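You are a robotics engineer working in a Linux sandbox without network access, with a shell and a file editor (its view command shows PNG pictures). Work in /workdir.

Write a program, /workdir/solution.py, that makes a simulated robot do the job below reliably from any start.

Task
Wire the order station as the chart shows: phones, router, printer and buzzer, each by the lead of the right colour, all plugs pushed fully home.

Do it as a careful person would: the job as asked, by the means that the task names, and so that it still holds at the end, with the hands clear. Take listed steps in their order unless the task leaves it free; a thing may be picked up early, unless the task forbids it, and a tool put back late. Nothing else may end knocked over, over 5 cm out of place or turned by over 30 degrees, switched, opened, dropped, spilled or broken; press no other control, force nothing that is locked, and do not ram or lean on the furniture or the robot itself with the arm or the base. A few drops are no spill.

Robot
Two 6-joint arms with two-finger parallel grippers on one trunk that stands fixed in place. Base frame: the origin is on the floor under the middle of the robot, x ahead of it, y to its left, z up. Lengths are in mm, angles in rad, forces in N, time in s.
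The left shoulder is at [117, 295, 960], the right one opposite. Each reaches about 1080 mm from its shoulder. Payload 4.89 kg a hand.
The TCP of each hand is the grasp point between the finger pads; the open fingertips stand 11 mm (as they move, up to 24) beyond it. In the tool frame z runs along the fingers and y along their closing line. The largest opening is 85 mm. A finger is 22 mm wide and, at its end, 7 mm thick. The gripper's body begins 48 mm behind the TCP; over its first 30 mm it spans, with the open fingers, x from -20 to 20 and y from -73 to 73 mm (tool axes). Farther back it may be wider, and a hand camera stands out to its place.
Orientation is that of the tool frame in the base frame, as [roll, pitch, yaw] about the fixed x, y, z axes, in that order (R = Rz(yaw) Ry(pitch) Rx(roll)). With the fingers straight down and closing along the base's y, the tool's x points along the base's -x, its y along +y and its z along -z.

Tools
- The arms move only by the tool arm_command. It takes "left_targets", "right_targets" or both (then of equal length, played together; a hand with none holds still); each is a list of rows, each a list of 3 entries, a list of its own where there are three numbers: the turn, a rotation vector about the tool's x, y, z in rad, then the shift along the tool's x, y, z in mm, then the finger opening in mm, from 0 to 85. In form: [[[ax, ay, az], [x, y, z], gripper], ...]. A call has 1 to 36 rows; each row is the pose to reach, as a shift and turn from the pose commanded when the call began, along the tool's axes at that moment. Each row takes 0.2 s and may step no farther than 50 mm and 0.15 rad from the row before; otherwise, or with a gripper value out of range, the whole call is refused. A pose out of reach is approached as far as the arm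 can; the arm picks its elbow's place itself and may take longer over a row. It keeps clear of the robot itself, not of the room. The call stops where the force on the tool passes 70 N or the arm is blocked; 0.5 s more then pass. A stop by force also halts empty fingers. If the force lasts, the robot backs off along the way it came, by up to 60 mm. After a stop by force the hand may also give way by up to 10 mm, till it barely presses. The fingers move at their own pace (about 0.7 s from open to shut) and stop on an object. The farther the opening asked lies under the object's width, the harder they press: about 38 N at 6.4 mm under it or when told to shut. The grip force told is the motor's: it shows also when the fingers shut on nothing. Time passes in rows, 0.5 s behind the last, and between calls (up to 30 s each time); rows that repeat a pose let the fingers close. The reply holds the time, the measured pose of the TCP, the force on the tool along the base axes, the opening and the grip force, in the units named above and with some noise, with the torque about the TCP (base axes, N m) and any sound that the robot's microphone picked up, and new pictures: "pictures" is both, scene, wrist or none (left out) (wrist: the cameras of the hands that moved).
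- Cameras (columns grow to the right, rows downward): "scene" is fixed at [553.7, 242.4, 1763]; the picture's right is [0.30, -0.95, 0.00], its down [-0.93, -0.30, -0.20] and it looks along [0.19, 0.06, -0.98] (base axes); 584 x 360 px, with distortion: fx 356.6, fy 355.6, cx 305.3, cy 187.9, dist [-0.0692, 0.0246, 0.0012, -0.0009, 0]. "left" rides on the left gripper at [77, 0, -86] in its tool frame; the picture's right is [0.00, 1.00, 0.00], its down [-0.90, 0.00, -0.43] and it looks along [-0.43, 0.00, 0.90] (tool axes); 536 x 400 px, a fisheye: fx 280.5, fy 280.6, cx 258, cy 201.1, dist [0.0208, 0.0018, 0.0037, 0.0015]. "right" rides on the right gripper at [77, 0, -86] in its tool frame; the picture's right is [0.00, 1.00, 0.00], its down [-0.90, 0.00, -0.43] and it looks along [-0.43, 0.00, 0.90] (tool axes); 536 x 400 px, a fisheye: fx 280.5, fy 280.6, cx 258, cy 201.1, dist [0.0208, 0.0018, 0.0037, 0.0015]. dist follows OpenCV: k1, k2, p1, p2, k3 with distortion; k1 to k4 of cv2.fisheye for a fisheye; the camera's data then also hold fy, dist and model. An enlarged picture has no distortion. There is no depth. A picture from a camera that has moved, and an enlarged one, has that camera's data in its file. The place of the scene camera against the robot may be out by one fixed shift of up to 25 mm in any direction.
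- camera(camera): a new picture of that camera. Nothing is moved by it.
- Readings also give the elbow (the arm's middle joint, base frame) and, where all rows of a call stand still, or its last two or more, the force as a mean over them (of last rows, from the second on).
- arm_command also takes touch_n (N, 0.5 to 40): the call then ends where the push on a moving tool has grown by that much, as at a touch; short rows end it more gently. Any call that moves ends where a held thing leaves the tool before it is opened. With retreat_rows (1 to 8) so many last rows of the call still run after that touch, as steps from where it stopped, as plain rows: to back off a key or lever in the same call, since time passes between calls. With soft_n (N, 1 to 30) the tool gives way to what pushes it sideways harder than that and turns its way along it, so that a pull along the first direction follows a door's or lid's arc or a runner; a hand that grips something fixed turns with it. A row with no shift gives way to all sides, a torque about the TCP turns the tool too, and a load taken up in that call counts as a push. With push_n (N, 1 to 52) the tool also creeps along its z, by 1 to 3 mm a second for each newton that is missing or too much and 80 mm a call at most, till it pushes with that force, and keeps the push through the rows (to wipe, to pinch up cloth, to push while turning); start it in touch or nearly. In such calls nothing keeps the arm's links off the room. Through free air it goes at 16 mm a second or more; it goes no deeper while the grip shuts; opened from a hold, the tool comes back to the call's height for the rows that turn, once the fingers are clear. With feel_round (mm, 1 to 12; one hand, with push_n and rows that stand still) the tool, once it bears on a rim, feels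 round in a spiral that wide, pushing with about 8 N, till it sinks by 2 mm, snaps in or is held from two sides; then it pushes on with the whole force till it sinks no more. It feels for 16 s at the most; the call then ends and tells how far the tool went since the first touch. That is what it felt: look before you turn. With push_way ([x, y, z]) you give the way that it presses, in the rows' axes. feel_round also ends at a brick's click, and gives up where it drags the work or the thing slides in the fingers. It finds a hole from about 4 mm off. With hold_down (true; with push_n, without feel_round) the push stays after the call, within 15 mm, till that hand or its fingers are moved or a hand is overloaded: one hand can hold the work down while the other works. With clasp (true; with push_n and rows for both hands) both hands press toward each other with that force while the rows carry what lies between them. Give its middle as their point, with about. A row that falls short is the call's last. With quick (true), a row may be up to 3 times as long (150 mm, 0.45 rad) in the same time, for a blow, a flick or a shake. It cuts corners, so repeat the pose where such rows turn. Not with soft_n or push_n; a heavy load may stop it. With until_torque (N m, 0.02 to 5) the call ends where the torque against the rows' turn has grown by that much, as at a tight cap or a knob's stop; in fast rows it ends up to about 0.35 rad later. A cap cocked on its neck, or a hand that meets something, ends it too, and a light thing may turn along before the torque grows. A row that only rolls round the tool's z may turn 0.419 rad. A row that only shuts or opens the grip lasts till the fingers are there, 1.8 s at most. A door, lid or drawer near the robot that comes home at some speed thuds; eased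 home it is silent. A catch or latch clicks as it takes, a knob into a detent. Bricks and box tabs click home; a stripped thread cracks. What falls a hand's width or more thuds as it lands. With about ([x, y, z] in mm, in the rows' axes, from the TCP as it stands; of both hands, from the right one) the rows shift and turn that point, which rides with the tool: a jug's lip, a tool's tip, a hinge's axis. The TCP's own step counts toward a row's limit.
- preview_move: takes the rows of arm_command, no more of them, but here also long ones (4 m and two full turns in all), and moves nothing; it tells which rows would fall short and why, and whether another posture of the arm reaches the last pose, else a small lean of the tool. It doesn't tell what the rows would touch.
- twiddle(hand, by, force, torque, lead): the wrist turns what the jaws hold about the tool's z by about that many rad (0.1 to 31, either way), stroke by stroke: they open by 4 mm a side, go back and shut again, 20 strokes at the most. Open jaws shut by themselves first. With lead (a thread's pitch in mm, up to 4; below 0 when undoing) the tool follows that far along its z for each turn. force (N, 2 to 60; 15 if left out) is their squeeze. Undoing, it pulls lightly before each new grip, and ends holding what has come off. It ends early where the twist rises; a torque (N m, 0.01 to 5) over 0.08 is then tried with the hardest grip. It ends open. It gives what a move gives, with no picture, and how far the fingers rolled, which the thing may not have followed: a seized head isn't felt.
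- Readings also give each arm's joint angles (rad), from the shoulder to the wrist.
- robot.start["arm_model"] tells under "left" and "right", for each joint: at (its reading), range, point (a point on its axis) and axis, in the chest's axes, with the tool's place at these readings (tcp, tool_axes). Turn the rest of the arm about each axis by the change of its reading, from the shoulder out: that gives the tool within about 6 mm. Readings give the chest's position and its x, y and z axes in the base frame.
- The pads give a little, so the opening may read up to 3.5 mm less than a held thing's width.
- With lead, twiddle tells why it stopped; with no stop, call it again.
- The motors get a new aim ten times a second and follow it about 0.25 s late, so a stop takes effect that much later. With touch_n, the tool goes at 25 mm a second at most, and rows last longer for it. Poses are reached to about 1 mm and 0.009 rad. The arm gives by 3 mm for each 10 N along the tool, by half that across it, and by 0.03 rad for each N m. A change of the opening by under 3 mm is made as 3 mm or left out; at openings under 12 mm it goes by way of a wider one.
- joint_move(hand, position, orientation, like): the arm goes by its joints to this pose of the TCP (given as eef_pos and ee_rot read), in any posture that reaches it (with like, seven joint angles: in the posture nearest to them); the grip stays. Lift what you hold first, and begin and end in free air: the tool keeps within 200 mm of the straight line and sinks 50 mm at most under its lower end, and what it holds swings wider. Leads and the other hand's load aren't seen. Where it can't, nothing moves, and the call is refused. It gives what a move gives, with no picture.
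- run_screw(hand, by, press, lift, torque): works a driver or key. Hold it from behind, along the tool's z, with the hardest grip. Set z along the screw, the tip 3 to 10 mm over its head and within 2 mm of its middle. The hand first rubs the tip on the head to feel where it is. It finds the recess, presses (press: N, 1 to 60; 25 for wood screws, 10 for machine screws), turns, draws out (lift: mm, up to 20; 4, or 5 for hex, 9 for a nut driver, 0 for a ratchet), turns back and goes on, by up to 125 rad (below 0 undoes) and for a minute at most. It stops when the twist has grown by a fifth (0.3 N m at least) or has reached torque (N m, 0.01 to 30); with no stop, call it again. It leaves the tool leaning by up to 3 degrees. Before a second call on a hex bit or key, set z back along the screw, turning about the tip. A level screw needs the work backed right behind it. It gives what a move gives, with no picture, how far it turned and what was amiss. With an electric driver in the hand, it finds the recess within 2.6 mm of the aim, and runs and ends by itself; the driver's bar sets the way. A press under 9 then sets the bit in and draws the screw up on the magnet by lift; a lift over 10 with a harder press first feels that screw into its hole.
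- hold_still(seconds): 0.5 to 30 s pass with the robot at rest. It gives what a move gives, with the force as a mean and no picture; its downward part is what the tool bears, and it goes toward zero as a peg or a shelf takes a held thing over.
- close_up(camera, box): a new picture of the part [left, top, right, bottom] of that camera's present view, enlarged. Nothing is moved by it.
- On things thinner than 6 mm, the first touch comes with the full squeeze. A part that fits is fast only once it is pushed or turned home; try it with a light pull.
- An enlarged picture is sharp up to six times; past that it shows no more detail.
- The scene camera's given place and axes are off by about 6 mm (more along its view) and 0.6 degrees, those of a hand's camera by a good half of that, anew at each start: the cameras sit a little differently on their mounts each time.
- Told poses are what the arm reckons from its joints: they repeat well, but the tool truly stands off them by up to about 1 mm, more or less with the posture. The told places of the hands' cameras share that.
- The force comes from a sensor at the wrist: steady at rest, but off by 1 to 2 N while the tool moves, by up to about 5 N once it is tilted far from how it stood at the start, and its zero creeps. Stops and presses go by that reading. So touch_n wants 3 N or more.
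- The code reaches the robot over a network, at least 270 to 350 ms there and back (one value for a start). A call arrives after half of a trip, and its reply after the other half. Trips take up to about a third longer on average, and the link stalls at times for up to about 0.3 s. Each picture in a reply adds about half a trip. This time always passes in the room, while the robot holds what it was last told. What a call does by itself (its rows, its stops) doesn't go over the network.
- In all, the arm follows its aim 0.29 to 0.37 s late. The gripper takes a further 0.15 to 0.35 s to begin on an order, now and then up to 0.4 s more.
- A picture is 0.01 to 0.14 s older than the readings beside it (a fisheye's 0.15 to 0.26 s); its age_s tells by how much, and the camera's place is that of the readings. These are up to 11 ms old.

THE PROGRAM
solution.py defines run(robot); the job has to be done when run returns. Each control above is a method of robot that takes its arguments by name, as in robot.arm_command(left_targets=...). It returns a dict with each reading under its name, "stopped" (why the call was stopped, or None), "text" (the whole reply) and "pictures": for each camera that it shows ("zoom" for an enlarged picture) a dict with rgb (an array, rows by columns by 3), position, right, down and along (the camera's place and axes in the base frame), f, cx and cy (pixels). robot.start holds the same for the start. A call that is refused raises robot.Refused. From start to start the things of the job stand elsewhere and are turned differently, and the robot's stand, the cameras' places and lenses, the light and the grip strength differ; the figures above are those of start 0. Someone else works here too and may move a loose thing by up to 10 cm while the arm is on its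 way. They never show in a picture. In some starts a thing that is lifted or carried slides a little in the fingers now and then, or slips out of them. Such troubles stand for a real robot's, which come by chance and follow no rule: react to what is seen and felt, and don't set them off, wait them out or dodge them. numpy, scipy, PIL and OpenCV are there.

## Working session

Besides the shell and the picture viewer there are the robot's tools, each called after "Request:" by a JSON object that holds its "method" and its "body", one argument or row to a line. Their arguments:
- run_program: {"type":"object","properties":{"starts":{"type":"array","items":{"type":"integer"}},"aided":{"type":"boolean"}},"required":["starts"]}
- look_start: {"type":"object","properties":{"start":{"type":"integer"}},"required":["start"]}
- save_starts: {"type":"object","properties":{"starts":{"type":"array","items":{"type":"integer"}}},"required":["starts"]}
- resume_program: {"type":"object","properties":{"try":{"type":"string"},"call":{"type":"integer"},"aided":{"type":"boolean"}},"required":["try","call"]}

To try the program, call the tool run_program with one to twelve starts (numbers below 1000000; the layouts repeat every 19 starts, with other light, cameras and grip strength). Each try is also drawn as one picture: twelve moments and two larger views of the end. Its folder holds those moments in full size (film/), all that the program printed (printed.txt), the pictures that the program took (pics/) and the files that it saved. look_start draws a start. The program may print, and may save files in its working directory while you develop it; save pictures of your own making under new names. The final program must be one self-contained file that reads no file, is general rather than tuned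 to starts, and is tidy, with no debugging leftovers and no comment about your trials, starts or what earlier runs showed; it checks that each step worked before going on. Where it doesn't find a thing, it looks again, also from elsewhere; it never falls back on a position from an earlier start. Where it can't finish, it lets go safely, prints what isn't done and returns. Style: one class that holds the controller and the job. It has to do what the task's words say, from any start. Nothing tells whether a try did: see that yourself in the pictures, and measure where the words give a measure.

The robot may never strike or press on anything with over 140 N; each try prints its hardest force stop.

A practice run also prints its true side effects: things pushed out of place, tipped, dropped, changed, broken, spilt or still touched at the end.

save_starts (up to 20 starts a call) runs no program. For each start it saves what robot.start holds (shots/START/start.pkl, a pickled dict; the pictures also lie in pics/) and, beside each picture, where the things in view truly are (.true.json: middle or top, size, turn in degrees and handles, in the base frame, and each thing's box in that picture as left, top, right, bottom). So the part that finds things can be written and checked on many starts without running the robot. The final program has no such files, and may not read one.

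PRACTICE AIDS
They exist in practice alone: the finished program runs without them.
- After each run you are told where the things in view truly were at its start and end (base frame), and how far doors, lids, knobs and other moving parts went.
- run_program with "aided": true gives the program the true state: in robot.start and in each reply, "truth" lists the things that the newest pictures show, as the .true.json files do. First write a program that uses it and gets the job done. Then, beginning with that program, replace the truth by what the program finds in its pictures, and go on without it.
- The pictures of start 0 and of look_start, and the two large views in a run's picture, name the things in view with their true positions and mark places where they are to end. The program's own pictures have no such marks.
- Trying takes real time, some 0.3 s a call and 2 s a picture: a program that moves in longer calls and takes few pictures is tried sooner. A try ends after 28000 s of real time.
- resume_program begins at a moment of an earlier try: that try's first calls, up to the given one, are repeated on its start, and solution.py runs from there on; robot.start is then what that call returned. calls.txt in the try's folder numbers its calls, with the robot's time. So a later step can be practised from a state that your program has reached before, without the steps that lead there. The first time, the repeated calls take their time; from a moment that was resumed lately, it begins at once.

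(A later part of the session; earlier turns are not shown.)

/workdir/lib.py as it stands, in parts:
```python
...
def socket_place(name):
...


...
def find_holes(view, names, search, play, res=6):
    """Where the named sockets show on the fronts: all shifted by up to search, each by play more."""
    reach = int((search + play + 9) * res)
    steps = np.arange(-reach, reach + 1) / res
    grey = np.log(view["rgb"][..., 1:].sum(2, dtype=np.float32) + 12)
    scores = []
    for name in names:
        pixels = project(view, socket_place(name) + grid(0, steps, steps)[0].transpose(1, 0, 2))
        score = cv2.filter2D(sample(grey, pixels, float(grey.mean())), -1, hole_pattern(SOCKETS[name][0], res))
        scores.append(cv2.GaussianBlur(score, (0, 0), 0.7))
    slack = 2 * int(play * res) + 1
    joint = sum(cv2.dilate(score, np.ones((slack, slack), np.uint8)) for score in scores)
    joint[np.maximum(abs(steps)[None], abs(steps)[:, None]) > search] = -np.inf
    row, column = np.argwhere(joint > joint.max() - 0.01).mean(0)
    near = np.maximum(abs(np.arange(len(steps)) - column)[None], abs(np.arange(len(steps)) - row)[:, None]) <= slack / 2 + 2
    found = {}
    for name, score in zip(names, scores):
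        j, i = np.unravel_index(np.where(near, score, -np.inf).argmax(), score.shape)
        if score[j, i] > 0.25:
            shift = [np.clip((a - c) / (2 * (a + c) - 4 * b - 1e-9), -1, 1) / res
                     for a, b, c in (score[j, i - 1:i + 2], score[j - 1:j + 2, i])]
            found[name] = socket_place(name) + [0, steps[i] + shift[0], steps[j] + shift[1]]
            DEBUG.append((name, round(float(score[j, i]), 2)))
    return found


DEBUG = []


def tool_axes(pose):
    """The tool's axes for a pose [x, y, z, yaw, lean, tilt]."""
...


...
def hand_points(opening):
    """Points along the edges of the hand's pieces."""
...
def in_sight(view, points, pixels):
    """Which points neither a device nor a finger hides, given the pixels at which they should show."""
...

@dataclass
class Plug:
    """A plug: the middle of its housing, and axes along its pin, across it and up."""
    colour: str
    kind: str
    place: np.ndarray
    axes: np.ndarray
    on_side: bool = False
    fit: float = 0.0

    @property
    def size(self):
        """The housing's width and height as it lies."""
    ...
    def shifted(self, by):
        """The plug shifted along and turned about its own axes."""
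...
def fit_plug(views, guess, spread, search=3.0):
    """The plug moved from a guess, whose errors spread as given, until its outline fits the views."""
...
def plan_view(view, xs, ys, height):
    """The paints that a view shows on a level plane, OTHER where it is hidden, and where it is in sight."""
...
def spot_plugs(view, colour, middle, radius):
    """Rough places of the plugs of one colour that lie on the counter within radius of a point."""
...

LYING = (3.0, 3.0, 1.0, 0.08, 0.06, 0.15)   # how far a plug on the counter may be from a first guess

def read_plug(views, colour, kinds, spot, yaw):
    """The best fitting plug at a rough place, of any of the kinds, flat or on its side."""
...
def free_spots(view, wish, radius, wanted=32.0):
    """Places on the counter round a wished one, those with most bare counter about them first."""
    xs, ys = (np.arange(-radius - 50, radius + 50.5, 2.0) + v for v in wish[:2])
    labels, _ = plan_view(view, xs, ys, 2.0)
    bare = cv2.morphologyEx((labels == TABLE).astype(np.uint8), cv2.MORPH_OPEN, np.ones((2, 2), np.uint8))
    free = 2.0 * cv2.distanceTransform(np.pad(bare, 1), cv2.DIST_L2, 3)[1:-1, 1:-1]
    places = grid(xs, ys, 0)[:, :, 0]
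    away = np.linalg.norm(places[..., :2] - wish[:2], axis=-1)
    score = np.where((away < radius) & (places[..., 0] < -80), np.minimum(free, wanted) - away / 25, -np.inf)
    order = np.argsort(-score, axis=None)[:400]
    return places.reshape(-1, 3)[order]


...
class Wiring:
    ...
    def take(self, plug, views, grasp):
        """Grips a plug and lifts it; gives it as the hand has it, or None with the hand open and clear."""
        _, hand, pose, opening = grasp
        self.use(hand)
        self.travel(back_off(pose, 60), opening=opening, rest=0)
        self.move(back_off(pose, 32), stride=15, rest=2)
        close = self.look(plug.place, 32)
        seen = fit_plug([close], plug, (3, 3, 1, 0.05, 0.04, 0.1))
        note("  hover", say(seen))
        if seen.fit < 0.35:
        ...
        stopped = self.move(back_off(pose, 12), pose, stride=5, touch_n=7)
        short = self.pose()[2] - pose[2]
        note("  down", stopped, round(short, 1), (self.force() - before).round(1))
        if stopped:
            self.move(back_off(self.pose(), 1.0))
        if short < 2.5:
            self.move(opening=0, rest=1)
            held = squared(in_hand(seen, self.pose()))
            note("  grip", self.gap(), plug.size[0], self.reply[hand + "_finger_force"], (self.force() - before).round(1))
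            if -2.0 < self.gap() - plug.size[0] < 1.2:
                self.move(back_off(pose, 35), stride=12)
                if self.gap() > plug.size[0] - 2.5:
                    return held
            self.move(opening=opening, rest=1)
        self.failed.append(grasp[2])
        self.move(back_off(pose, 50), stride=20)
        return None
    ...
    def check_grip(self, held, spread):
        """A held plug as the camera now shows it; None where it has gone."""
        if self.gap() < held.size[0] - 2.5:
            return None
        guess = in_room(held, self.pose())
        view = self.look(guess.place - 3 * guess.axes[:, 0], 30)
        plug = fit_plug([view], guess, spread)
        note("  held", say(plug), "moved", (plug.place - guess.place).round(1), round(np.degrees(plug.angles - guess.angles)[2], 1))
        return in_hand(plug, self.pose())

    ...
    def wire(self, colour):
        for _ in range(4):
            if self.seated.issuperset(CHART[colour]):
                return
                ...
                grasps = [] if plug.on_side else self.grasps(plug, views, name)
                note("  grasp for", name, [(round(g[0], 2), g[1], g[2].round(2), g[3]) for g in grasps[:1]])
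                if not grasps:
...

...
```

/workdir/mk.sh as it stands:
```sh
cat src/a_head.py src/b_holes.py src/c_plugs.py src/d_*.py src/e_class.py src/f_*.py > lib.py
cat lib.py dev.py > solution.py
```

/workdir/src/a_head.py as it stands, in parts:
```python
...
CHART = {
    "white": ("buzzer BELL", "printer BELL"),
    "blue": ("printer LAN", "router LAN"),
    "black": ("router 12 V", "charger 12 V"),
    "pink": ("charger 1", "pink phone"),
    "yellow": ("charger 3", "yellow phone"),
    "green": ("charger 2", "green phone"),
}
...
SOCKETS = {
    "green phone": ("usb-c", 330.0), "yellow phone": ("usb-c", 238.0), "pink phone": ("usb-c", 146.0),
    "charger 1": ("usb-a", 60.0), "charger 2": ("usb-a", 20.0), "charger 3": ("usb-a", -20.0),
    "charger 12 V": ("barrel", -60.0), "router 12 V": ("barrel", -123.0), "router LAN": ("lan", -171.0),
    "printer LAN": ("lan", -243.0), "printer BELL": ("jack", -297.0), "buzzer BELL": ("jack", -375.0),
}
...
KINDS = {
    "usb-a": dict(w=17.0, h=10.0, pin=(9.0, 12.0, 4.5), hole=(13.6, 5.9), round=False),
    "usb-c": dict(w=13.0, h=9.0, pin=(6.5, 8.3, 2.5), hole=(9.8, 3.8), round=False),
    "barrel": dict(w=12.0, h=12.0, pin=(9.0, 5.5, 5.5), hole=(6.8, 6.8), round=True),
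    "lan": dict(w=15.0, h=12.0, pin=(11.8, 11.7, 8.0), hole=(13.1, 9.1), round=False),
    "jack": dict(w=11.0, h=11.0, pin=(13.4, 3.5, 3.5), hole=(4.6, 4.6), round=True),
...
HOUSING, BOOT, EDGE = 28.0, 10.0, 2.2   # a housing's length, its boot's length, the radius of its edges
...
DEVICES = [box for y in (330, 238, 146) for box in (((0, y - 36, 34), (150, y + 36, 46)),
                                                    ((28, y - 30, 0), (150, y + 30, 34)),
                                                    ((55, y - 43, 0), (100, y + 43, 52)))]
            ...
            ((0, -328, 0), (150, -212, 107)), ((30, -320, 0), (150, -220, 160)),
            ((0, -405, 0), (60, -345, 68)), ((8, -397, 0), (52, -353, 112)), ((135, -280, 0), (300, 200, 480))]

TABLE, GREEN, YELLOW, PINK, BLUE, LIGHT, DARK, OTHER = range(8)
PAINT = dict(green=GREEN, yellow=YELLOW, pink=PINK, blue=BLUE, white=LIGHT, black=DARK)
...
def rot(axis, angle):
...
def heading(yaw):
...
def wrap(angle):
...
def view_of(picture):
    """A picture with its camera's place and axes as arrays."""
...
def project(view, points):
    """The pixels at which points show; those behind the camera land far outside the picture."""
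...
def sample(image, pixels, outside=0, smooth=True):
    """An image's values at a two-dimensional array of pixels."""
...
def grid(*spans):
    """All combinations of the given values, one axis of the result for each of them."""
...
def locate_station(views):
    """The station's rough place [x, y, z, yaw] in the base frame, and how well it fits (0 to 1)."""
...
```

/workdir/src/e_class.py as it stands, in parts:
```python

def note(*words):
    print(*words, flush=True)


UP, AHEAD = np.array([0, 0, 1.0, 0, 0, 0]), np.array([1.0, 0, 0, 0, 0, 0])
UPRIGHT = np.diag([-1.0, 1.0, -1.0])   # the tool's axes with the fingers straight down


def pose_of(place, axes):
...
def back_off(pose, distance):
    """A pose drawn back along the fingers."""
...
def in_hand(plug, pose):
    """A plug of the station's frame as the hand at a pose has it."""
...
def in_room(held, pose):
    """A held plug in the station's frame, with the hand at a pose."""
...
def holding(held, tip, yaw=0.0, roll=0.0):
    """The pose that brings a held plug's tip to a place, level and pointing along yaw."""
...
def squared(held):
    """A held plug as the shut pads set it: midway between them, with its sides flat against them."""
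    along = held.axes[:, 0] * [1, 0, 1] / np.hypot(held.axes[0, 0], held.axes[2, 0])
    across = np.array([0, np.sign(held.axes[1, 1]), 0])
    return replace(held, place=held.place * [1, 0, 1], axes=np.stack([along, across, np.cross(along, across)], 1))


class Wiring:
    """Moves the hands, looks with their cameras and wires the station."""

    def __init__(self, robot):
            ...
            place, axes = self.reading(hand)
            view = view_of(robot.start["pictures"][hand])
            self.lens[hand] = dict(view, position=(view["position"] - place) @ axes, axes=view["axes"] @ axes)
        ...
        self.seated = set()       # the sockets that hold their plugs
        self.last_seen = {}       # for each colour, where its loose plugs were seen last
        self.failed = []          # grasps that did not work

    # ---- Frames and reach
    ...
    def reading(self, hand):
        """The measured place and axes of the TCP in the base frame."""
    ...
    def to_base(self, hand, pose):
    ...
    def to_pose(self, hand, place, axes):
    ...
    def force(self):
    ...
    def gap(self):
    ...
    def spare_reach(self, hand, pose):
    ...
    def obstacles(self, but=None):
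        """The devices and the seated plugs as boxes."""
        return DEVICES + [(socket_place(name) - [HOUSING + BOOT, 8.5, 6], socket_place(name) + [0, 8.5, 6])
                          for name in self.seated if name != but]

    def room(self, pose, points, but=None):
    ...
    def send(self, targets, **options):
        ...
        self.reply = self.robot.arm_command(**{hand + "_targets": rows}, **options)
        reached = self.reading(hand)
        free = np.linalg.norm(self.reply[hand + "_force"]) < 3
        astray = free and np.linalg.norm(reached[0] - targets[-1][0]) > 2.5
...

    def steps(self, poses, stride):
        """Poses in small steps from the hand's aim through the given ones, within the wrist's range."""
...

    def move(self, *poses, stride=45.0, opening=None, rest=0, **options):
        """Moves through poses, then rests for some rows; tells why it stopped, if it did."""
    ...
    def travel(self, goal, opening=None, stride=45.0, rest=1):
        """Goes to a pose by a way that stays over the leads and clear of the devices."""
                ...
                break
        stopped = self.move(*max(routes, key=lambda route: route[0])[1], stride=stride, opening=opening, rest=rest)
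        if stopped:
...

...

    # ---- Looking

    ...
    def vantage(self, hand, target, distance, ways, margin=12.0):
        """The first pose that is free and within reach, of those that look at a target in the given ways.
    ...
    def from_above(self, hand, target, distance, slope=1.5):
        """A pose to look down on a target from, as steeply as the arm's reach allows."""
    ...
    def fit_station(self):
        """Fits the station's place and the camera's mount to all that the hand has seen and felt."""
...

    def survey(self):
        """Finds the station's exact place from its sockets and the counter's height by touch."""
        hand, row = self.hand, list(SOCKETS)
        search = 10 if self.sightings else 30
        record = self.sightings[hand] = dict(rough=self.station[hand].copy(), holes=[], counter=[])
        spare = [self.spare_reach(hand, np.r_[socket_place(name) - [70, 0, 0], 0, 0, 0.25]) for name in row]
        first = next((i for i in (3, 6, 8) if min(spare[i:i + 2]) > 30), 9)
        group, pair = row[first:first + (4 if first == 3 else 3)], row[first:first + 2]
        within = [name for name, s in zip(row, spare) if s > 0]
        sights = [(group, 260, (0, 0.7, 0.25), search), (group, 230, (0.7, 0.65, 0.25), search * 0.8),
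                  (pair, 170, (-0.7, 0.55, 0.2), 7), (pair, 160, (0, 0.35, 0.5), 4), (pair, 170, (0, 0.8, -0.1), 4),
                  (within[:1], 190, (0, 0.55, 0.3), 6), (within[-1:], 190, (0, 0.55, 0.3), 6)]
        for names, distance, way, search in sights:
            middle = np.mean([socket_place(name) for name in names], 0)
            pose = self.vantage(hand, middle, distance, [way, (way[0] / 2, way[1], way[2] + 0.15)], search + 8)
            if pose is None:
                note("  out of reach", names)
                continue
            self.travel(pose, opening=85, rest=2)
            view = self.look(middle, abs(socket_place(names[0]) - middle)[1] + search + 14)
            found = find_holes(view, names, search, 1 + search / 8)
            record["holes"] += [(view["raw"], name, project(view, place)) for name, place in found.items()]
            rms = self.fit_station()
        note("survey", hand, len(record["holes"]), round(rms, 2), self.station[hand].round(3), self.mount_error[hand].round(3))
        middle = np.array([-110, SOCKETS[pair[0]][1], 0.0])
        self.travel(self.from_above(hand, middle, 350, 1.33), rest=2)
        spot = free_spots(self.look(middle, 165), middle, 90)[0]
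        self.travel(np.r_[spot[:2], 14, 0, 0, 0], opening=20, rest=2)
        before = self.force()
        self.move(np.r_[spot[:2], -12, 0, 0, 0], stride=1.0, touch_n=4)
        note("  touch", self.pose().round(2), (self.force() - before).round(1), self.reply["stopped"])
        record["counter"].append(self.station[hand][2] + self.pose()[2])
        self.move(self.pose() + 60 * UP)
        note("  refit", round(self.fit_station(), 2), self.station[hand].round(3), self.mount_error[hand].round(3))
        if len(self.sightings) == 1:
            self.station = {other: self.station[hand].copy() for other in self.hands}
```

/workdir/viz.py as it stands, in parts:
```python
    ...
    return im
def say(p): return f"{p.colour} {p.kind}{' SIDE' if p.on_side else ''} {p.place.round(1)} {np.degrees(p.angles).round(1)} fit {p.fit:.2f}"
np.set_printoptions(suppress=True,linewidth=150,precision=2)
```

View /workdir/v/a.png

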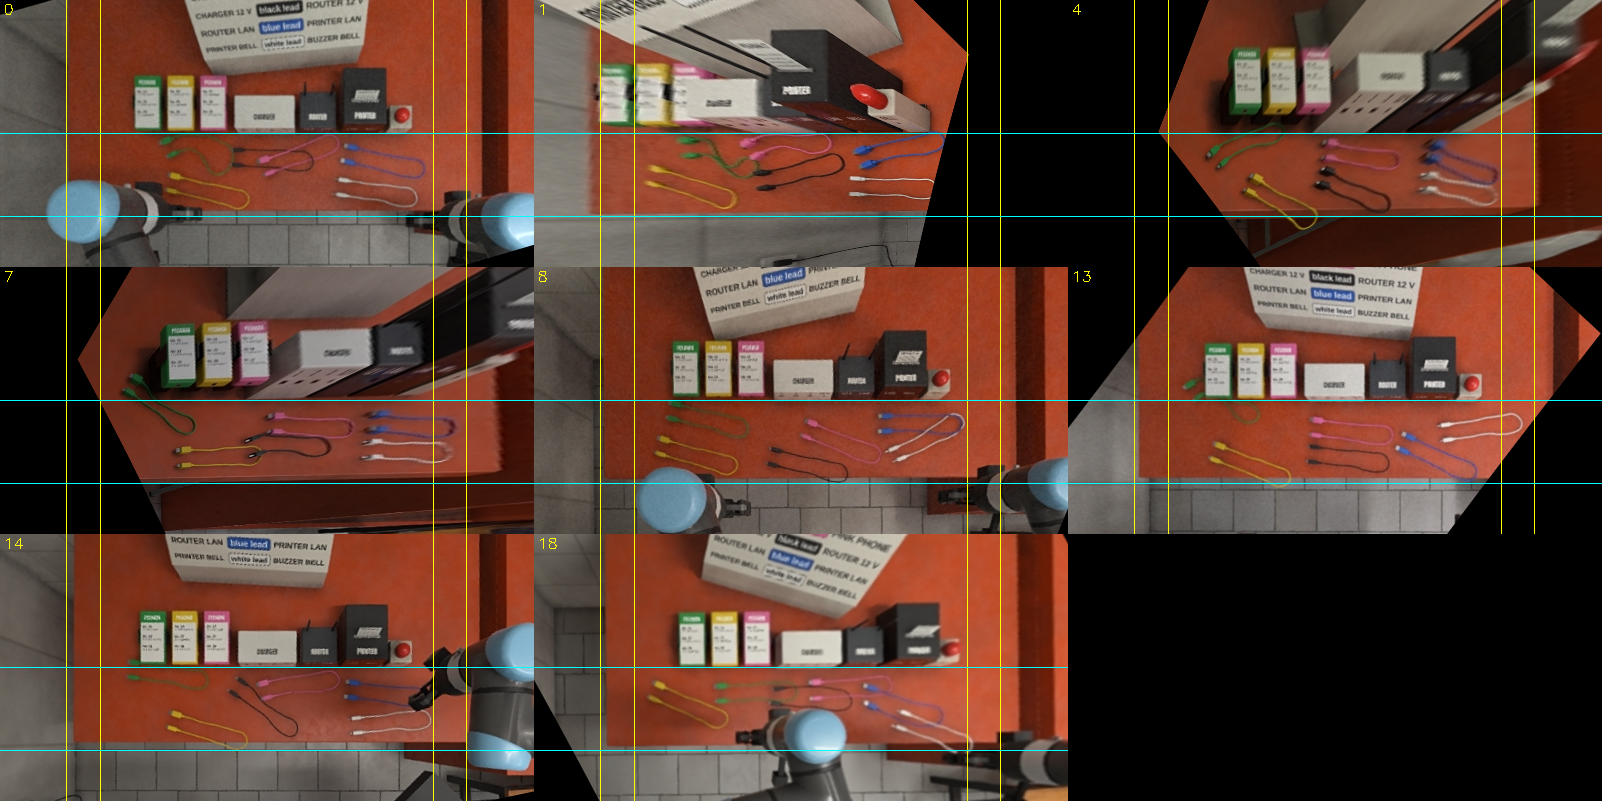

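```bash
cd /workdir; cp -r src src_v1; python3 - <<'E'
import re
def sub(f,a,b,n=1):
    s=open(f).read(); assert s.count(a)>=1,(f,a); open(f,'w').write(s.replace(a,b) if n==0 else s.replace(a,b,n))
# head
sub('src/a_head.py','''((135, -280, 0), (300, 200, 480))]
''','''((135, -280, 0), (300, 200, 480))]
SURROUNDS = [((-600, 600, 0), (400, 900, 900)), ((-300, -900, 0), (400, -620, 300))]   # the wall, the high counter
''')
sub('src/b_holes.py','''            DEBUG.append((name, round(float(score[j, i]), 2)))
''','')
sub('src/b_holes.py','''

DEBUG = []
''','')
sub('src/c_plugs.py','LYING = (3.0, 3.0, 1.0, 0.08, 0.06, 0.15)','LYING = (3.0, 3.0, 0.5, 0.04, 0.04, 0.15)')
e='src/e_class.py'
sub(e,'''

def note(*words):
    print(*words, flush=True)


UP, AHEAD = np.array([0, 0, 1.0, 0, 0, 0]), np.array([1.0, 0, 0, 0, 0, 0])
''','''

UP = np.array([0, 0, 1.0, 0, 0, 0])
''')
sub(e,'''midway between them, with its sides flat against them."""
    along = held.axes[:, 0] * [1, 0, 1] / np.hypot(held.axes[0, 0], held.axes[2, 0])
    across = np.array([0, np.sign(held.axes[1, 1]), 0])
''','''midway between them, in line with them and rolled halfway flat."""
    along = held.axes[:, 0] * [1, 0, 1] / np.hypot(held.axes[0, 0], held.axes[2, 0])
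    across = held.axes[:, 1] + [0, np.sign(held.axes[1, 1]), 0]
    across -= along * (across @ along)
    across /= np.linalg.norm(across)
''')
sub(e,'''class Wiring:
''','''@dataclass
class Grasp:
    """A way to take a plug: the fingers come down at landing, slide along the plug and shut at pose."""
    cost: float
    hand: str
    pose: np.ndarray
    landing: np.ndarray
    opening: float


class Wiring:
''')
sub(e,'''        self.last_seen = {}       # for each colour, where its loose plugs were seen last
        self.failed = []          # grasps that did not work
''','''        self.loose = []           # the loose plugs, as they were seen last
        self.failed = []          # poses at which a grasp did not work
        self.moved = dict.fromkeys(CHART, 0)   # for each colour, how often a plug was to be moved aside
''')
sub(e,'''        """The devices and the seated plugs as boxes."""
        return DEVICES + [(socket_place(name) - [HOUSING + BOOT, 8.5, 6], socket_place(name) + [0, 8.5, 6])
                          for name in self.seated if name != but]
''','''        """The devices, the surrounds and the seated plugs as boxes."""
        return DEVICES + SURROUNDS + [(socket_place(name) - [HOUSING + BOOT, 8.5, 6], socket_place(name) + [0, 8.5, 6])
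                                      for name in self.seated if name != but]
''')
s=open(e).read()
a=s.index('        reached = self.reading(hand)\n'); b=s.index('    def steps(')
s=s[:a]+'''        still = len(rows) > 2 and np.allclose(targets[-3][0], targets[-1][0]) and np.allclose(targets[-3][1], targets[-1][1])
        settled = still and np.linalg.norm(self.reply[hand + "_force"]) < 4
        fell_short = self.reply["stopped"] or "commanded pose" in self.reply["text"]
        if fell_short and "touch_n" not in options: note("  SHORT", self.reply["stopped"], self.pose().round(2), self.reply["text"][:200].replace("\\n", " ")) #D
        self.aim[hand] = self.reading(hand) if fell_short or settled else targets[-1]
        return self.reply["stopped"]

'''+s[b:]
a=s.index('        stopped = self.move(*max(routes'); b=s.index('    # ---- Looking')
s=s[:a]+'''        return self.move(*max(routes, key=lambda route: route[0])[1], stride=stride, opening=opening, rest=rest)

    def park(self):
        """Takes the hand up and back, between its own shoulder and the counter."""
        yaw = self.station[self.hand][3]
        place = self.arm[self.hand]["base"] + 390 * heading(yaw) + [0, 0, 150]
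        home = self.to_pose(self.hand, place, rot("z", yaw) @ UPRIGHT)
        if np.linalg.norm(self.pose()[:3] - home[:3]) > 20:
            self.travel(home, rest=0)

    def workers(self):
        """The hands that have some of the station on their own side, the one at work first."""
        def inward(hand):
            side = np.sign(self.arm[hand]["base"][1])
            return min(-side * self.to_base(hand, np.r_[socket_place(name), 0, 0, 0])[0][1] for name in SOCKETS)

        return sorted((hand for hand in self.hands if inward(hand) < 150), key=lambda hand: hand != self.hand)

    def use(self, hand):
        """Makes a hand the one at work; False if it has yet to survey the station and fails to."""
        if hand != self.hand:
            self.hand = self.hands[1 - self.hands.index(hand)]
            self.park()
            self.hand = hand
        return hand in self.sightings or self.survey()

'''+s[b:]
a=s.index('    def survey(self):')
s=s[:a]+'''    def survey(self):
        """Finds the station's exact place from its sockets and the counter's height by touch; False if it can't."""
        hand, row = self.hand, list(SOCKETS)
        search = 10 if self.sightings else 30
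        record = self.sightings[hand] = dict(rough=self.station[hand].copy(), holes=[], counter=[])
        spare = [self.spare_reach(hand, np.r_[socket_place(name) - [70, 0, 0], 0, 0, 0.25]) for name in row]
        first = next((i for i in (3, 6, 8) if min(spare[i:i + 2]) > 30), 9)
        group, pair = row[first:first + (4 if first == 3 else 3)], row[first:first + 2]
        within = [name for name, reach in zip(row, spare) if reach > 0] or pair
        sights = [(group, 260, (0, 0.7, 0.25), search), (group, 230, (0.7, 0.65, 0.25), search * 0.8),
                  (pair, 170, (-0.7, 0.55, 0.2), 7), (pair, 160, (0, 0.35, 0.5), 4), (pair, 170, (0, 0.8, -0.1), 4),
                  (within[:1], 190, (0, 0.55, 0.3), 6), (within[-1:], 190, (0, 0.55, 0.3), 6)]
        for count, (names, distance, way, search) in enumerate(sights):
            middle = np.mean([socket_place(name) for name in names], 0)
            pose = self.vantage(hand, middle, distance, [way, (way[0] / 2, way[1], way[2] + 0.15)], min(search + 8, 29))
            if pose is not None:
                self.travel(pose, opening=85, rest=2)
                view = self.look(middle, abs(socket_place(names[0]) - middle)[1] + search + 14)
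                found = find_holes(view, names, search, 1 + search / 8)
                record["holes"] += [(view["raw"], name, project(view, place)) for name, place in found.items()]
            error = self.fit_station()
            note("  sight", count, pose is not None, len(record["holes"]), round(error, 2)) #D
            if error > 0.8 or len(record["holes"]) < min(2 * count + 2, 8):
                self.station[hand], self.mount_error[hand] = self.sightings.pop(hand)["rough"], np.zeros(6)
                return False
        middle = np.array([-110, SOCKETS[pair[0]][1], 0.0])
        self.travel(self.from_above(hand, middle, 350, 1.33), rest=2)
        spot = free_spots(self.look(middle, 165), middle, 90)[0]
        self.travel(np.r_[spot[:2], 14, 0, 0, 0], opening=20, rest=2)
        if self.move(np.r_[spot[:2], -6, 0, 0, 0], stride=1.0, touch_n=4) and self.pose()[2] < 3.5:
            record["counter"].append(self.station[hand][2] + self.pose()[2])
        note("  touch", self.pose().round(2), record["counter"]) #D
        self.move(self.pose() + 60 * UP)
        self.fit_station()
        note("survey", hand, round(self.fit_station(), 2), self.station[hand].round(3), self.mount_error[hand].round(3)) #D
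        if len(self.sightings) == 1:
            self.station = {other: self.station[hand].copy() for other in self.hands}
        return True
'''
open(e,'w').write(s)
E
cat > src/d_maps.py <<'E'


def place_lying(view, plug):
    """A plug's exact place in a close view: flat on the counter, unless the view shows it propped up."""
    free = fit_plug([view], plug, (1.8, 2.5, 3.0, 0.15, 0.1, 0.1), 4.0)
    _, roll, pitch = free.angles
    if free.place[2] - free.size[1] / 2 > 2.2 or abs(roll) > 0.14 or abs(pitch) > 0.12:
        return free
    flat = replace(plug, place=np.r_[free.place[:2], free.size[1] / 2], axes=rot("z", free.angles[0]))
    return fit_plug([view], flat, (3, 3, 0.25, 0.03, 0.02, 0.1))


def free_spots(view, wish, radius, wanted=32.0):
    """Places on the counter round a wished one, those with most bare counter about them first."""
    xs, ys = (np.arange(-radius - 50, radius + 50.5, 2.0) + v for v in wish[:2])
    labels, _ = plan_view(view, xs, ys, 2.0)
    bare = cv2.morphologyEx((labels == TABLE).astype(np.uint8), cv2.MORPH_OPEN, np.ones((2, 2), np.uint8))
    free = 2.0 * cv2.distanceTransform(np.pad(bare, 1), cv2.DIST_L2, 3)[1:-1, 1:-1]
    places = grid(xs, ys, 0)[:, :, 0]
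    away = np.linalg.norm(places[..., :2] - wish[:2], axis=-1)
    fair = (away < radius) & (abs(places[..., 0] + 132) < 48)
    return places[fair][np.argsort(away[fair] / 12 - np.minimum(free[fair], wanted))]


def crowding(views, plug):
    """A function that tells which share of the fingers' way down beside a plug leads may take up."""
    along, out, levels = np.arange(-56, 56.5, 2), np.arange(2, 14, 1.5), np.arange(2.0, 48, 4)
    across = np.r_[out + plug.size[0] / 2, -out - plug.size[0] / 2]
    points = (plug.place * [1, 1, 0] + grid(along, across, levels) @ rot("z", plug.angles[0]).T).reshape(len(along), -1, 3)
    bare, shown = np.zeros(points.shape[:-1], bool), np.zeros(points.shape[:-1], bool)
    for view in views:
        pixels = project(view, points)
        seen = in_sight(view, points, pixels)
        bare |= seen & (sample(view["paints"], pixels, OTHER, smooth=False) == TABLE)
        shown |= seen
    taken = (shown & ~bare).reshape(len(along), len(across), len(levels))

    def share(shift, play, low, high=50):
        part = taken[abs(along - shift) <= 12.5][:, np.tile(out < play + 9, 2)]
        return part[..., (levels > low) & (levels < high)].mean((0, 1)).max()

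    return share
E
cat > src/f_job.py <<'E'

    # ---- Finding plugs

    def overview(self, y, x=-105.0):
        """Looks over a stretch of the counter and notes the loose plugs on it; gives the view and these plugs."""
        middle = np.array([x, y, 0.0])
        hand = next((hand for hand in self.workers() if self.from_above(hand, middle, 360, 1.31) is not None), None)
        if hand is None or not self.use(hand):
            return None, []
        self.travel(self.from_above(hand, middle, 360, 1.31), opening=85, rest=2)
        view, plugs = self.look(middle, 165), []
        for colour, ends in CHART.items():
            kinds = sorted({SOCKETS[name][0] for name in ends if name not in self.seated})
            for spot, yaw in spot_plugs(view, colour, middle, 175) if kinds else ():
                if not any(np.hypot(*(spot - socket_place(name)[:2] - [4, 0])) < 22 for name in ends if name in self.seated):
                    plugs.append(read_plug([view], colour, kinds, spot, yaw))
        plugs = [plug for plug in plugs if plug.fit > 0.42]
        self.loose = plugs + [old for old in self.loose if abs(old.place - middle).max() > 140
                              and all(np.linalg.norm(old.place - plug.place) > 12 for plug in plugs)]
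        return view, plugs

    def find(self, colour, shift):
        """The loose plugs of a lead, each with the view that shows it; shift moves the search along the row."""
        ends = [name for name in CHART[colour] if name not in self.seated]
        known = [plug.place[1] for plug in self.loose if plug.colour == colour]
        near = np.clip(np.mean(known or [SOCKETS[name][1] for name in ends]) + shift, -400, 440)
        places = sorted(np.unique(np.clip(np.arange(-4, 5) * 220 + near, -400, 440)), key=lambda y: abs(y - near - 1))
        found = []
        for place in [(y,) for y in places] + [(440, 40)]:
            view, plugs = self.overview(*place)
            found += [(plug, view) for plug in plugs if plug.colour == colour
                      and all(np.linalg.norm(plug.place - other.place) > 12 for other, _ in found)]
            if len(found) >= len(ends):
                break
        return sorted(found, key=lambda item: -item[0].fit)[:len(ends)]

    def inspect(self, rough, view):
        """A plug's place from a close look down on it, or None if it isn't there; and the views that show it."""
        pose = self.from_above(self.hand, rough.place, 215)
        if pose is None:
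            return rough, [view]
        self.travel(pose, rest=2)
        close = self.look(rough.place, 58)
        plug = read_plug([close], rough.colour, [rough.kind], rough.place[:2], rough.angles[0])
        note("  seen", say(plug)) #D
        return plug if plug.fit > 0.45 else None, [close, view]

    # ---- Taking a plug and laying it down

    def grasp_options(self, plug, views, exact):
        """Ways to take a plug, with no regard to the devices; exact asks for those fit for plugging it in."""
        (width, height), (yaw, roll, pitch) = plug.size, plug.angles
        crowded = crowding(views, plug)
        turns = (0,) if exact else (0, np.pi)
        tilts = (0.2, 0.32, 0.08, 0.45, 0.55) if exact else (0.0, 0.2, -0.2, 0.45, -0.45, 0.65)
        shifts = (-3, -7, 0) if exact else (0, -8, 7, 13, -14)
        for play in (5.0, 3.0):
            points = hand_points(width + 2 * play)
            ways = []
            for turn, tilt, lean in itertools.product(turns, tilts, (0, 0.12, -0.12, 0.24, -0.24, 0.36, -0.36)):
                angles = [yaw + turn, lean + np.cos(turn) * np.clip(roll, -0.25, 0.25), tilt + np.cos(turn) * pitch]
                axes = tool_axes([0, 0, 0, *angles])
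                cost = 3 * abs(lean) + 2 * abs(tilt - tilts[0]) + 0.3 * bool(turn) + (5 - play) / 5
                ways.append((cost, angles, axes[:, 2] / -axes[2, 2], (points @ axes[2]).min()))
            for shift, raised in itertools.product(shifts, (0, 3.2)):
                middle = plug.place + shift * plug.axes[:, 0]
                landings = sorted((25 * crowded(shift + slide, play, raised) + abs(shift - shifts[0]) / 12 + bool(slide)
                                   * (0.3 + abs(slide - 8) / 40 + 6 * crowded(shift, play, raised, 12)), slide)
                                  for slide in (0, 10, 20, 30, -12, -24))
                for (cost, angles, down, lowest), (extra, slide) in itertools.product(ways, landings[:3]):
                    tips = max(middle[2] - height / 2 + 2.0, 0.3 + raised - lowest)
                    covered = height / 2 + middle[2] - tips
                    if covered >= (4.0 if exact else 2.5):
                        pose = np.r_[middle + down * (middle[2] - tips), angles]
                        yield Grasp(cost + extra + max(7 - covered, 0) / 3, self.hand, pose,
                                    pose + np.r_[slide * heading(yaw), 0, 0, 0], width + 2 * play)

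    def best_grasp(self, plug, views, name=None, hands=None):
        """The best way to take a plug, with a name for that socket; None if there is none."""
        best, points, blocked = None, {}, set()
        for grasp in sorted(self.grasp_options(plug, views, name is not None), key=lambda grasp: grasp.cost):
            if best and grasp.cost >= best.cost:
                break
            if grasp.opening not in points:
                points[grasp.opening] = hand_points(grasp.opening)
            key = (grasp.opening, *grasp.pose)
            if key in blocked or self.room(grasp.pose, points[grasp.opening]) < 2.0:
                blocked.add(key)
                continue
            poses = [back_off(pose, distance) for pose in (grasp.pose, grasp.landing) for distance in (0, 20, 46)]
            room = min(self.room(pose, points[grasp.opening]) for pose in poses)
            if name:
                home = holding(squared(in_hand(plug, grasp.pose)), socket_place(name) + [KINDS[plug.kind]["pin"][0], 0, 0])
                room = min(room, self.room(home, points[grasp.opening]) + 1.5)
                poses.append(home + [12, 0, 0, 0, 0, 0])
            tried = sum(abs(old - grasp.landing)[:3].max() < 4 and abs(wrap(old - grasp.landing)[3:]).max() < 0.15
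                        for old in self.failed)
            for hand in (hands or self.workers()) if room >= 2.0 else ():
                spare = min(self.spare_reach(hand, pose) for pose in poses)
                cost = grasp.cost + max(6 - room, 0) / 5 + max(30 - spare, 0) / 25 + 1.5 * tried + 1.5 * (hand != self.hand)
                if spare > 8 and (best is None or cost < best.cost):
                    best = replace(grasp, cost=cost, hand=hand)
        note("  grasp for", name, best and (round(best.cost, 2), best.hand, best.pose.round(2), round(np.linalg.norm(best.landing - best.pose)), best.opening)) #D
        return best

    def take(self, plug, views, grasp, name=None):
        """Grips a plug and lifts it; gives it as the hand has it, or None with the hand open and clear."""
        if not self.use(grasp.hand):
            return None
        self.travel(back_off(grasp.landing, 46), opening=grasp.opening, rest=2)
        close = self.look(plug.place, 34)
        plug = place_lying(close, plug)
        note("  hover", say(plug)) #D
        grasp = self.best_grasp(plug, views + [close], name, [self.hand]) if plug.fit > 0.4 else None
        if grasp is None:
            self.failed.append(self.pose() + np.r_[46 * tool_axes(self.pose())[:, 2], 0, 0, 0])
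            return None
        self.move(back_off(grasp.landing, 46), opening=grasp.opening, stride=15)
        before = self.force() #D
        stopped = self.move(grasp.landing, grasp.pose, stride=5, rest=1, touch_n=7)
        short = self.pose() - grasp.pose
        note("  down", bool(stopped), short[:3].round(1), (self.force() - before).round(1)) #D
        if stopped and short[2] < 2.5:
            stopped = self.move(self.pose() + UP, grasp.pose + (short[2] + 1) * UP, stride=5, rest=1, touch_n=7)
        if not stopped:
            self.move(opening=0, rest=1)
            held = squared(in_hand(plug, self.pose()))
            note("  grip", self.gap(), plug.size[0], self.reply[self.hand + "_finger_force"], (self.force() - before).round(1)) #D
            if -2.0 < self.gap() - plug.size[0] < 1.4 + 3 * abs(grasp.pose[4]):
                self.move(back_off(self.pose(), 40), stride=12)
                if self.has(held):
                    self.loose = [old for old in self.loose if np.linalg.norm(old.place - plug.place) > 12]
                    return held
            self.move(opening=grasp.opening, rest=1)
        self.failed.append(grasp.landing)
        self.move(back_off(self.pose(), 50), stride=15)
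        return None

    def has(self, held):
        return self.gap() > held.size[0] - 2.5

    def lay_down(self, held, view, wish, away_from=np.inf):
        """Puts a held plug flat on a free spot near a wished one, and draws the hand away."""
        opening, yaw = held.size[0] + 8, in_room(held, self.pose()).angles[0]
        roll = 0.9 * (-1) ** self.moved[held.colour] * held.on_side
        points = hand_points(opening)
        spots = [spot for spot in free_spots(view, wish, 50) if abs(spot[1] - away_from) > 45]
        for spot, turned in itertools.product(spots[:600:20], (yaw, yaw / 2, 0)):
            tip = spot + [0, 0, held.size[1] / 2] + heading(turned) * np.linalg.norm(held.tip - held.place)
            pose = holding(held, tip, turned, roll)
            pose[2] = max(pose[2] + 0.5, 1.0 - (points @ tool_axes(pose)[2]).min())
            if self.room(pose, points) > 6 and self.spare_reach(self.hand, pose) > 20:
                break
        else:
            pose = self.pose() - max(in_room(held, self.pose()).place[2] - held.size[1], 0) * UP
        note("  lay", pose.round(2)) #D
        self.travel(back_off(pose, 45), stride=25, rest=0)
        if self.has(held):
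            self.move(pose, stride=5, rest=1, touch_n=5)
        self.loose.append(in_room(held, self.pose()))
        self.move(opening=opening, rest=1)
        self.move(back_off(self.pose(), 50), stride=15)

    def move_aside(self, plug, views, grasp, away_from=np.inf):
        """Draws a plug out to where the hand has more room for it."""
        self.moved[plug.colour] += 1
        held = self.take(plug, views, grasp)
        if held is not None:
            x, y = plug.place[:2] + 55 * plug.axes[:2, 0] * [0, 1]
            self.lay_down(held, views[-1], np.array([np.clip(x - 25, -160, -90), np.clip(y, -420, 440), 0]), away_from)

    # ---- Plugging in

    def carry(self, held, goal, anchor):
        """Brings a held plug to a pose; high, where its lead must first come out from under wired ones."""
        here = self.pose()
        if any(goal[1] < SOCKETS[name][1] < here[1] for name in self.seated if name not in CHART[held.colour]):
            for height, y in itertools.product((370, 320, 260, 200), (anchor + 20, min(anchor, 300))):
                top = np.r_[-95, min(y, 440), height, goal[3:]]
                if self.spare_reach(self.hand, top) > 15:
                    span = 0.65 * (top[1] - goal[1])
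                    over = np.r_[-95, top[1] - span, np.sqrt(max(height ** 2 - span ** 2, 130 ** 2)), goal[3:]]
                    note("  high", top[:3].round(), over[:3].round()) #D
                    self.move(back_off(here, 60), top, over, goal + 50 * UP, stride=30)
                    break
        if self.has(held):
            self.travel(goal, stride=25, rest=2)

    def check_grip(self, held):
        """A held plug as the camera now shows it; None where it has gone."""
        if not self.has(held):
            return None
        guess = in_room(held, self.pose())
        view = self.look(guess.place - 3 * guess.axes[:, 0], 32)
        plug = fit_plug([view], guess, (2, 1, 0.6, 0.12, 0.03, 0.008))
        if plug.fit < 0.5:
            plug = max(plug, fit_plug([view], guess, (5, 1, 3, 0.15, 0.2, 0.008), 7.0), key=lambda plug: plug.fit)
        note("  held", say(plug), "moved", (plug.place - guess.place).round(1), np.degrees(plug.angles - guess.angles).round(1)) #D
        return in_hand(plug, self.pose()) if plug.fit > 0.25 else held

    def press(self, held, aim, force):
        """Pushes a held plug along a socket's axis with a force; gives how deep its tip went and if it clicked."""
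        stopped = self.move(holding(held, aim + [KINDS[held.kind]["pin"][0] + 14, 0, 0]), stride=1.5, touch_n=force)
        clicked = "snap" in self.reply["text"]
        if clicked and not hasattr(self, "told"): self.told = note(self.reply["text"]) #D
        if not stopped:
            self.move(self.pose(), rest=1)
        note("  press", force, bool(stopped), clicked, (in_room(held, self.pose()).tip - aim).round(1), self.force().round(1)) #D
        return in_room(held, self.pose()).tip[0], clicked

    def let_go(self, held):
        """Opens the fingers round a plug and draws them away."""
        self.move(opening=held.size[0] + 8, rest=1)
        self.move(back_off(self.pose(), 45), stride=15)

    def plug_in(self, held, name, anchor):
        """Pushes a held plug home in a socket and lets go; lays it down where it won't go in."""
        hole, length = socket_place(name), KINDS[held.kind]["pin"][0]
        self.carry(held, holding(held, hole + [-65, 0, 18]), anchor)
        held = self.check_grip(held)
        if held is None:
            return
        self.move(holding(held, hole + [-35, 0, 0]), holding(held, hole + [-19, 0, 0]), stride=12, rest=2)
        hole = find_holes(self.look(hole, 16), [name], 3, 0.5).get(name, hole)
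        note("  hole", name, (hole - socket_place(name)).round(2)) #D
        offsets = [(0, 0), (0, -1.3), (0, 1.3), (1.2, 0), (-1.2, 0)]
        for count in range(len(offsets)):
            aim = hole + [0, *offsets[count]]
            self.move(holding(held, aim - [3, 0, 0]), stride=8, rest=2)
            depth, clicked = self.press(held, aim, 24)
            if clicked and self.has(held):
                depth, _ = self.press(held, aim, 16)
                if depth > length - 3:
                    self.let_go(held)
                    self.seated.add(name)
                    return
            if count == 0 and 0.9 < abs(depth - 0.7) < 5:
                # The front stopped the tip off its reckoned place: the plug sits elsewhere along the line of sight.
                offsets.insert(1, (0, np.clip(0.7 - depth, -3.5, 3.5)))
            self.move(holding(held, aim - [22, 0, 0]), stride=4, rest=2)
            held = self.check_grip(held)
            if held is None:
                return
        wish = np.array([-120, hole[1], 0])
        self.move(holding(held, hole + [-60, 0, 10]), holding(held, hole + [-50, 0, 110]), stride=25, rest=2)
        self.lay_down(held, self.look(wish, 110), wish)

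    def push_again(self, plug, name):
        """Takes a plug that stands out of its socket and pushes it home."""
        plug = replace(plug, place=socket_place(name) * [0, 1, 1] + plug.place * [1, 0, 0], axes=np.eye(3))
        pose = np.r_[plug.place - [6, 0, plug.size[1] / 2 - 2], 0, 0, 0.2]
        self.travel(back_off(pose, 45), opening=plug.size[0] + 12, rest=2)
        if not self.move(pose, stride=5, rest=1, touch_n=7):
            self.move(opening=0, rest=1)
            held = squared(in_hand(plug, self.pose()))
            if self.has(held) and self.press(held, socket_place(name), 24)[1]:
                self.press(held, socket_place(name), 16)
        self.let_go(plug)

    # ---- The job

    def next_ends(self, colour, found):
        """The loose plugs of a lead with their views and sockets, in the order that leaves the lead uncrossed."""
        ends = [name for name in CHART[colour] if name not in self.seated]
        if len(found) == 1:
            return [(*found[0], next(name for name in ends if SOCKETS[name][0] == found[0][0].kind))]
        (a, _), (b, _) = found
        if SOCKETS[ends[0]][0] != SOCKETS[ends[1]][0]:
            if a.kind == b.kind:
                return self.next_ends(colour, found[:1])
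            swap = a.kind != SOCKETS[ends[0]][0]
        else:
            swap = np.cross(a.axes[:, 0] + b.axes[:, 0], a.place - b.place)[2] + 0.2 * (a.place - b.place)[1] > 0
        right, left = found[::-1] if swap else found
        pairs = [(*right, ends[0]), (*left, ends[1])]
        return pairs[::-1] if SOCKETS[ends[1]][1] > right[0].place[1] + 40 else pairs

    def clear_before(self, name, colour):
        """Moves another lead's plug from under a socket; False if none is in the way that can be moved."""
        y = SOCKETS[name][1]

        def in_the_way(plugs):
            return [plug for plug in plugs if plug.colour != colour and self.moved[plug.colour] < 4
                    and plug.place[0] > -72 and abs(plug.place[1] - y) < 34]

        if in_the_way(self.loose):
            view, plugs = self.overview(y + 40)
            for rough in in_the_way(plugs):
                note("  in the way", rough.colour, say(rough)) #D
                plug, views = self.inspect(rough, view)
                grasp = plug and self.best_grasp(plug, views)
                if grasp:
                    self.move_aside(plug, views, grasp, y)
                    return True
        return False

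    def work_on(self, rough, view, name, anchor):
        """Plugs one end in, or else makes that easier; False if nothing could be tried."""
        if self.clear_before(name, rough.colour):
            return True
        plug, views = self.inspect(rough, view)
        if plug is None:
            return False
        exact = None if plug.on_side else self.best_grasp(plug, views, name)
        detour = 1.5 + self.moved[plug.colour]
        if exact is None or exact.cost > detour:
            loose = self.best_grasp(plug, views)
            if loose and (exact is None or loose.cost + detour < exact.cost):
                self.move_aside(plug, views, loose)
                return True
        if exact is None:
            return False
        held = self.take(plug, views, exact, name)
        if held is not None:
            self.plug_in(held, name, anchor)
        return True

    def wire(self, colour):
        """Works on one lead until both its ends are in or it makes no headway."""
        idle = 0
        for _ in range(9):
            if self.seated.issuperset(CHART[colour]) or idle > 1:
                return
            found = self.find(colour, 70 * idle)
            note(colour, round(self.reply["time_s"]), [say(plug) for plug, _ in found]) #D
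            ys = [SOCKETS[name][1] for name in CHART[colour] if name in self.seated]
            for plug, view, name in self.next_ends(colour, found) if found else ():
                others = [other.place[1] for other, _ in found if other is not plug]
                if self.work_on(plug, view, name, (ys + others + [plug.place[1]])[0]):
                    break
            else:
                idle += 1

    def review(self):
        """Looks at all plugs that were pushed in; drops the missing from the list and gives those that stand out."""
        seen = {}
        for y in (-270, -30, 240):
            view, _ = self.overview(y)
            for colour, name in ((colour, name) for colour, ends in CHART.items() for name in ends):
                if view and name in self.seated and abs(SOCKETS[name][1] - y) < 125:
                    guess = Plug(colour, SOCKETS[name][0], socket_place(name) - [HOUSING / 2, 0, 0], np.eye(3))
                    fits = [fit_plug([view], guess.shifted(np.array([out, 0, 0, 0, 0, 0])), (4, 1.5, 0.3, 0.03, 0.03, 0.15), 4.0)
                            for out in (0, -7)]
                    seen[name] = max(fits + [seen.get(name, guess)], key=lambda plug: plug.fit)
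        note("review", [(name, (plug.place - socket_place(name) + [14, 0, 0]).round(1)[:2].tolist(), round(plug.fit, 2)) for name, plug in seen.items()]) #D
        self.seated -= {name for name, plug in seen.items() if plug.fit < 0.2}
        seen = {name: plug for name, plug in seen.items() if name in self.seated}
        usual = np.median([plug.place[0] for plug in seen.values()] + [-HOUSING / 2])
        return {name: plug for name, plug in seen.items() if plug.place[0] < usual - 2.4}

    def begin(self):
        """Finds the station and surveys it, looking again from the hand's new place if need be."""
        views = [view_of(picture) for picture in self.robot.start["pictures"].values()]
        for _ in range(3):
            place, _ = locate_station(views)
            self.station = {hand: place.copy() for hand in self.hands}
            charger = np.r_[socket_place("charger 2"), 0, 0, 0.25]
            if self.use(max(self.workers(), key=lambda hand: self.spare_reach(hand, charger))):
                return True
            self.travel(np.array([-200.0, 0, 300, 0, 0, 0]), rest=2)
            views = [view_of(self.robot.camera(camera=name)["pictures"][name]) for name in ("scene", self.hand)]
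        return False

    def run(self):
        """Does the job and gives the sockets that are left without a plug fully home."""
        if not self.begin():
            return list(SOCKETS)
        for y in (300, 20):
            self.overview(y)
        for rounds_left in (3, 2, 1, 0):
            for colour in CHART:
                self.wire(colour)
            standing_out = self.review()
            if not standing_out and len(self.seated) == len(SOCKETS):
                break
            for name, plug in standing_out.items() if rounds_left else ():
                self.push_again(plug, name)
        self.park()
        return [name for name in SOCKETS if name not in self.seated or name in standing_out]
E
cat > dev.py <<'E'


import os, pickle, time, builtins
np.set_printoptions(suppress=True, linewidth=200)
LOG = open('log.txt', 'w')
def note(*w):
    builtins.print(*w, file=LOG, flush=True)
def say(p):
    return f"{p.kind}{' SIDE' if p.on_side else ''} {p.place.round(1)} {np.degrees(p.angles).round(0)} {p.fit:.2f}"
class Dev(Wiring):
    n = 0
    def look(self, middle, radius):
        v = super().look(middle, radius)
        Dev.n += 1
        keep = {k: x for k, x in v.items() if k not in ('raw', 'paints', 'fingers', 'rgb')}
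        keep['jpg'] = cv2.imencode('.jpg', v['rgb'][..., ::-1], [cv2.IMWRITE_JPEG_QUALITY, 97, cv2.IMWRITE_JPEG_SAMPLING_FACTOR, cv2.IMWRITE_JPEG_SAMPLING_FACTOR_444])[1]
        state = dict(seated=set(self.seated), station=self.station, mount_error=self.mount_error)
        with open(f'v{Dev.n:03d}.pkl', 'wb') as f: pickle.dump(dict(keep, hand=self.hand, middle=middle, radius=radius, time=self.reply['time_s'], **state), f)
        LOG.write(f'[{Dev.n}]')
        return v

def run(robot):
    t0 = time.time(); w = Dev(robot); left = None
    try: left = w.run()
    except Exception:
        import traceback; note(traceback.format_exc()); print(traceback.format_exc()[-600:])
    note('END', left, w.reply['time_s'], 'real', round(time.time() - t0), 'cpu', round(time.process_time()))
    print('missing', left, 'real', round(time.time() - t0))
E
sed -i 's/^def say(p): return/def note(*w): print(*w)\nimport lib; lib.note=note; lib.say=lambda p: say(p)\ndef say(p): return/' viz.py
sh mk.sh; python3 -c "import lib"; python3 -m pyflakes lib.py 2>/dev/null | head
```

```text
(no output)
```

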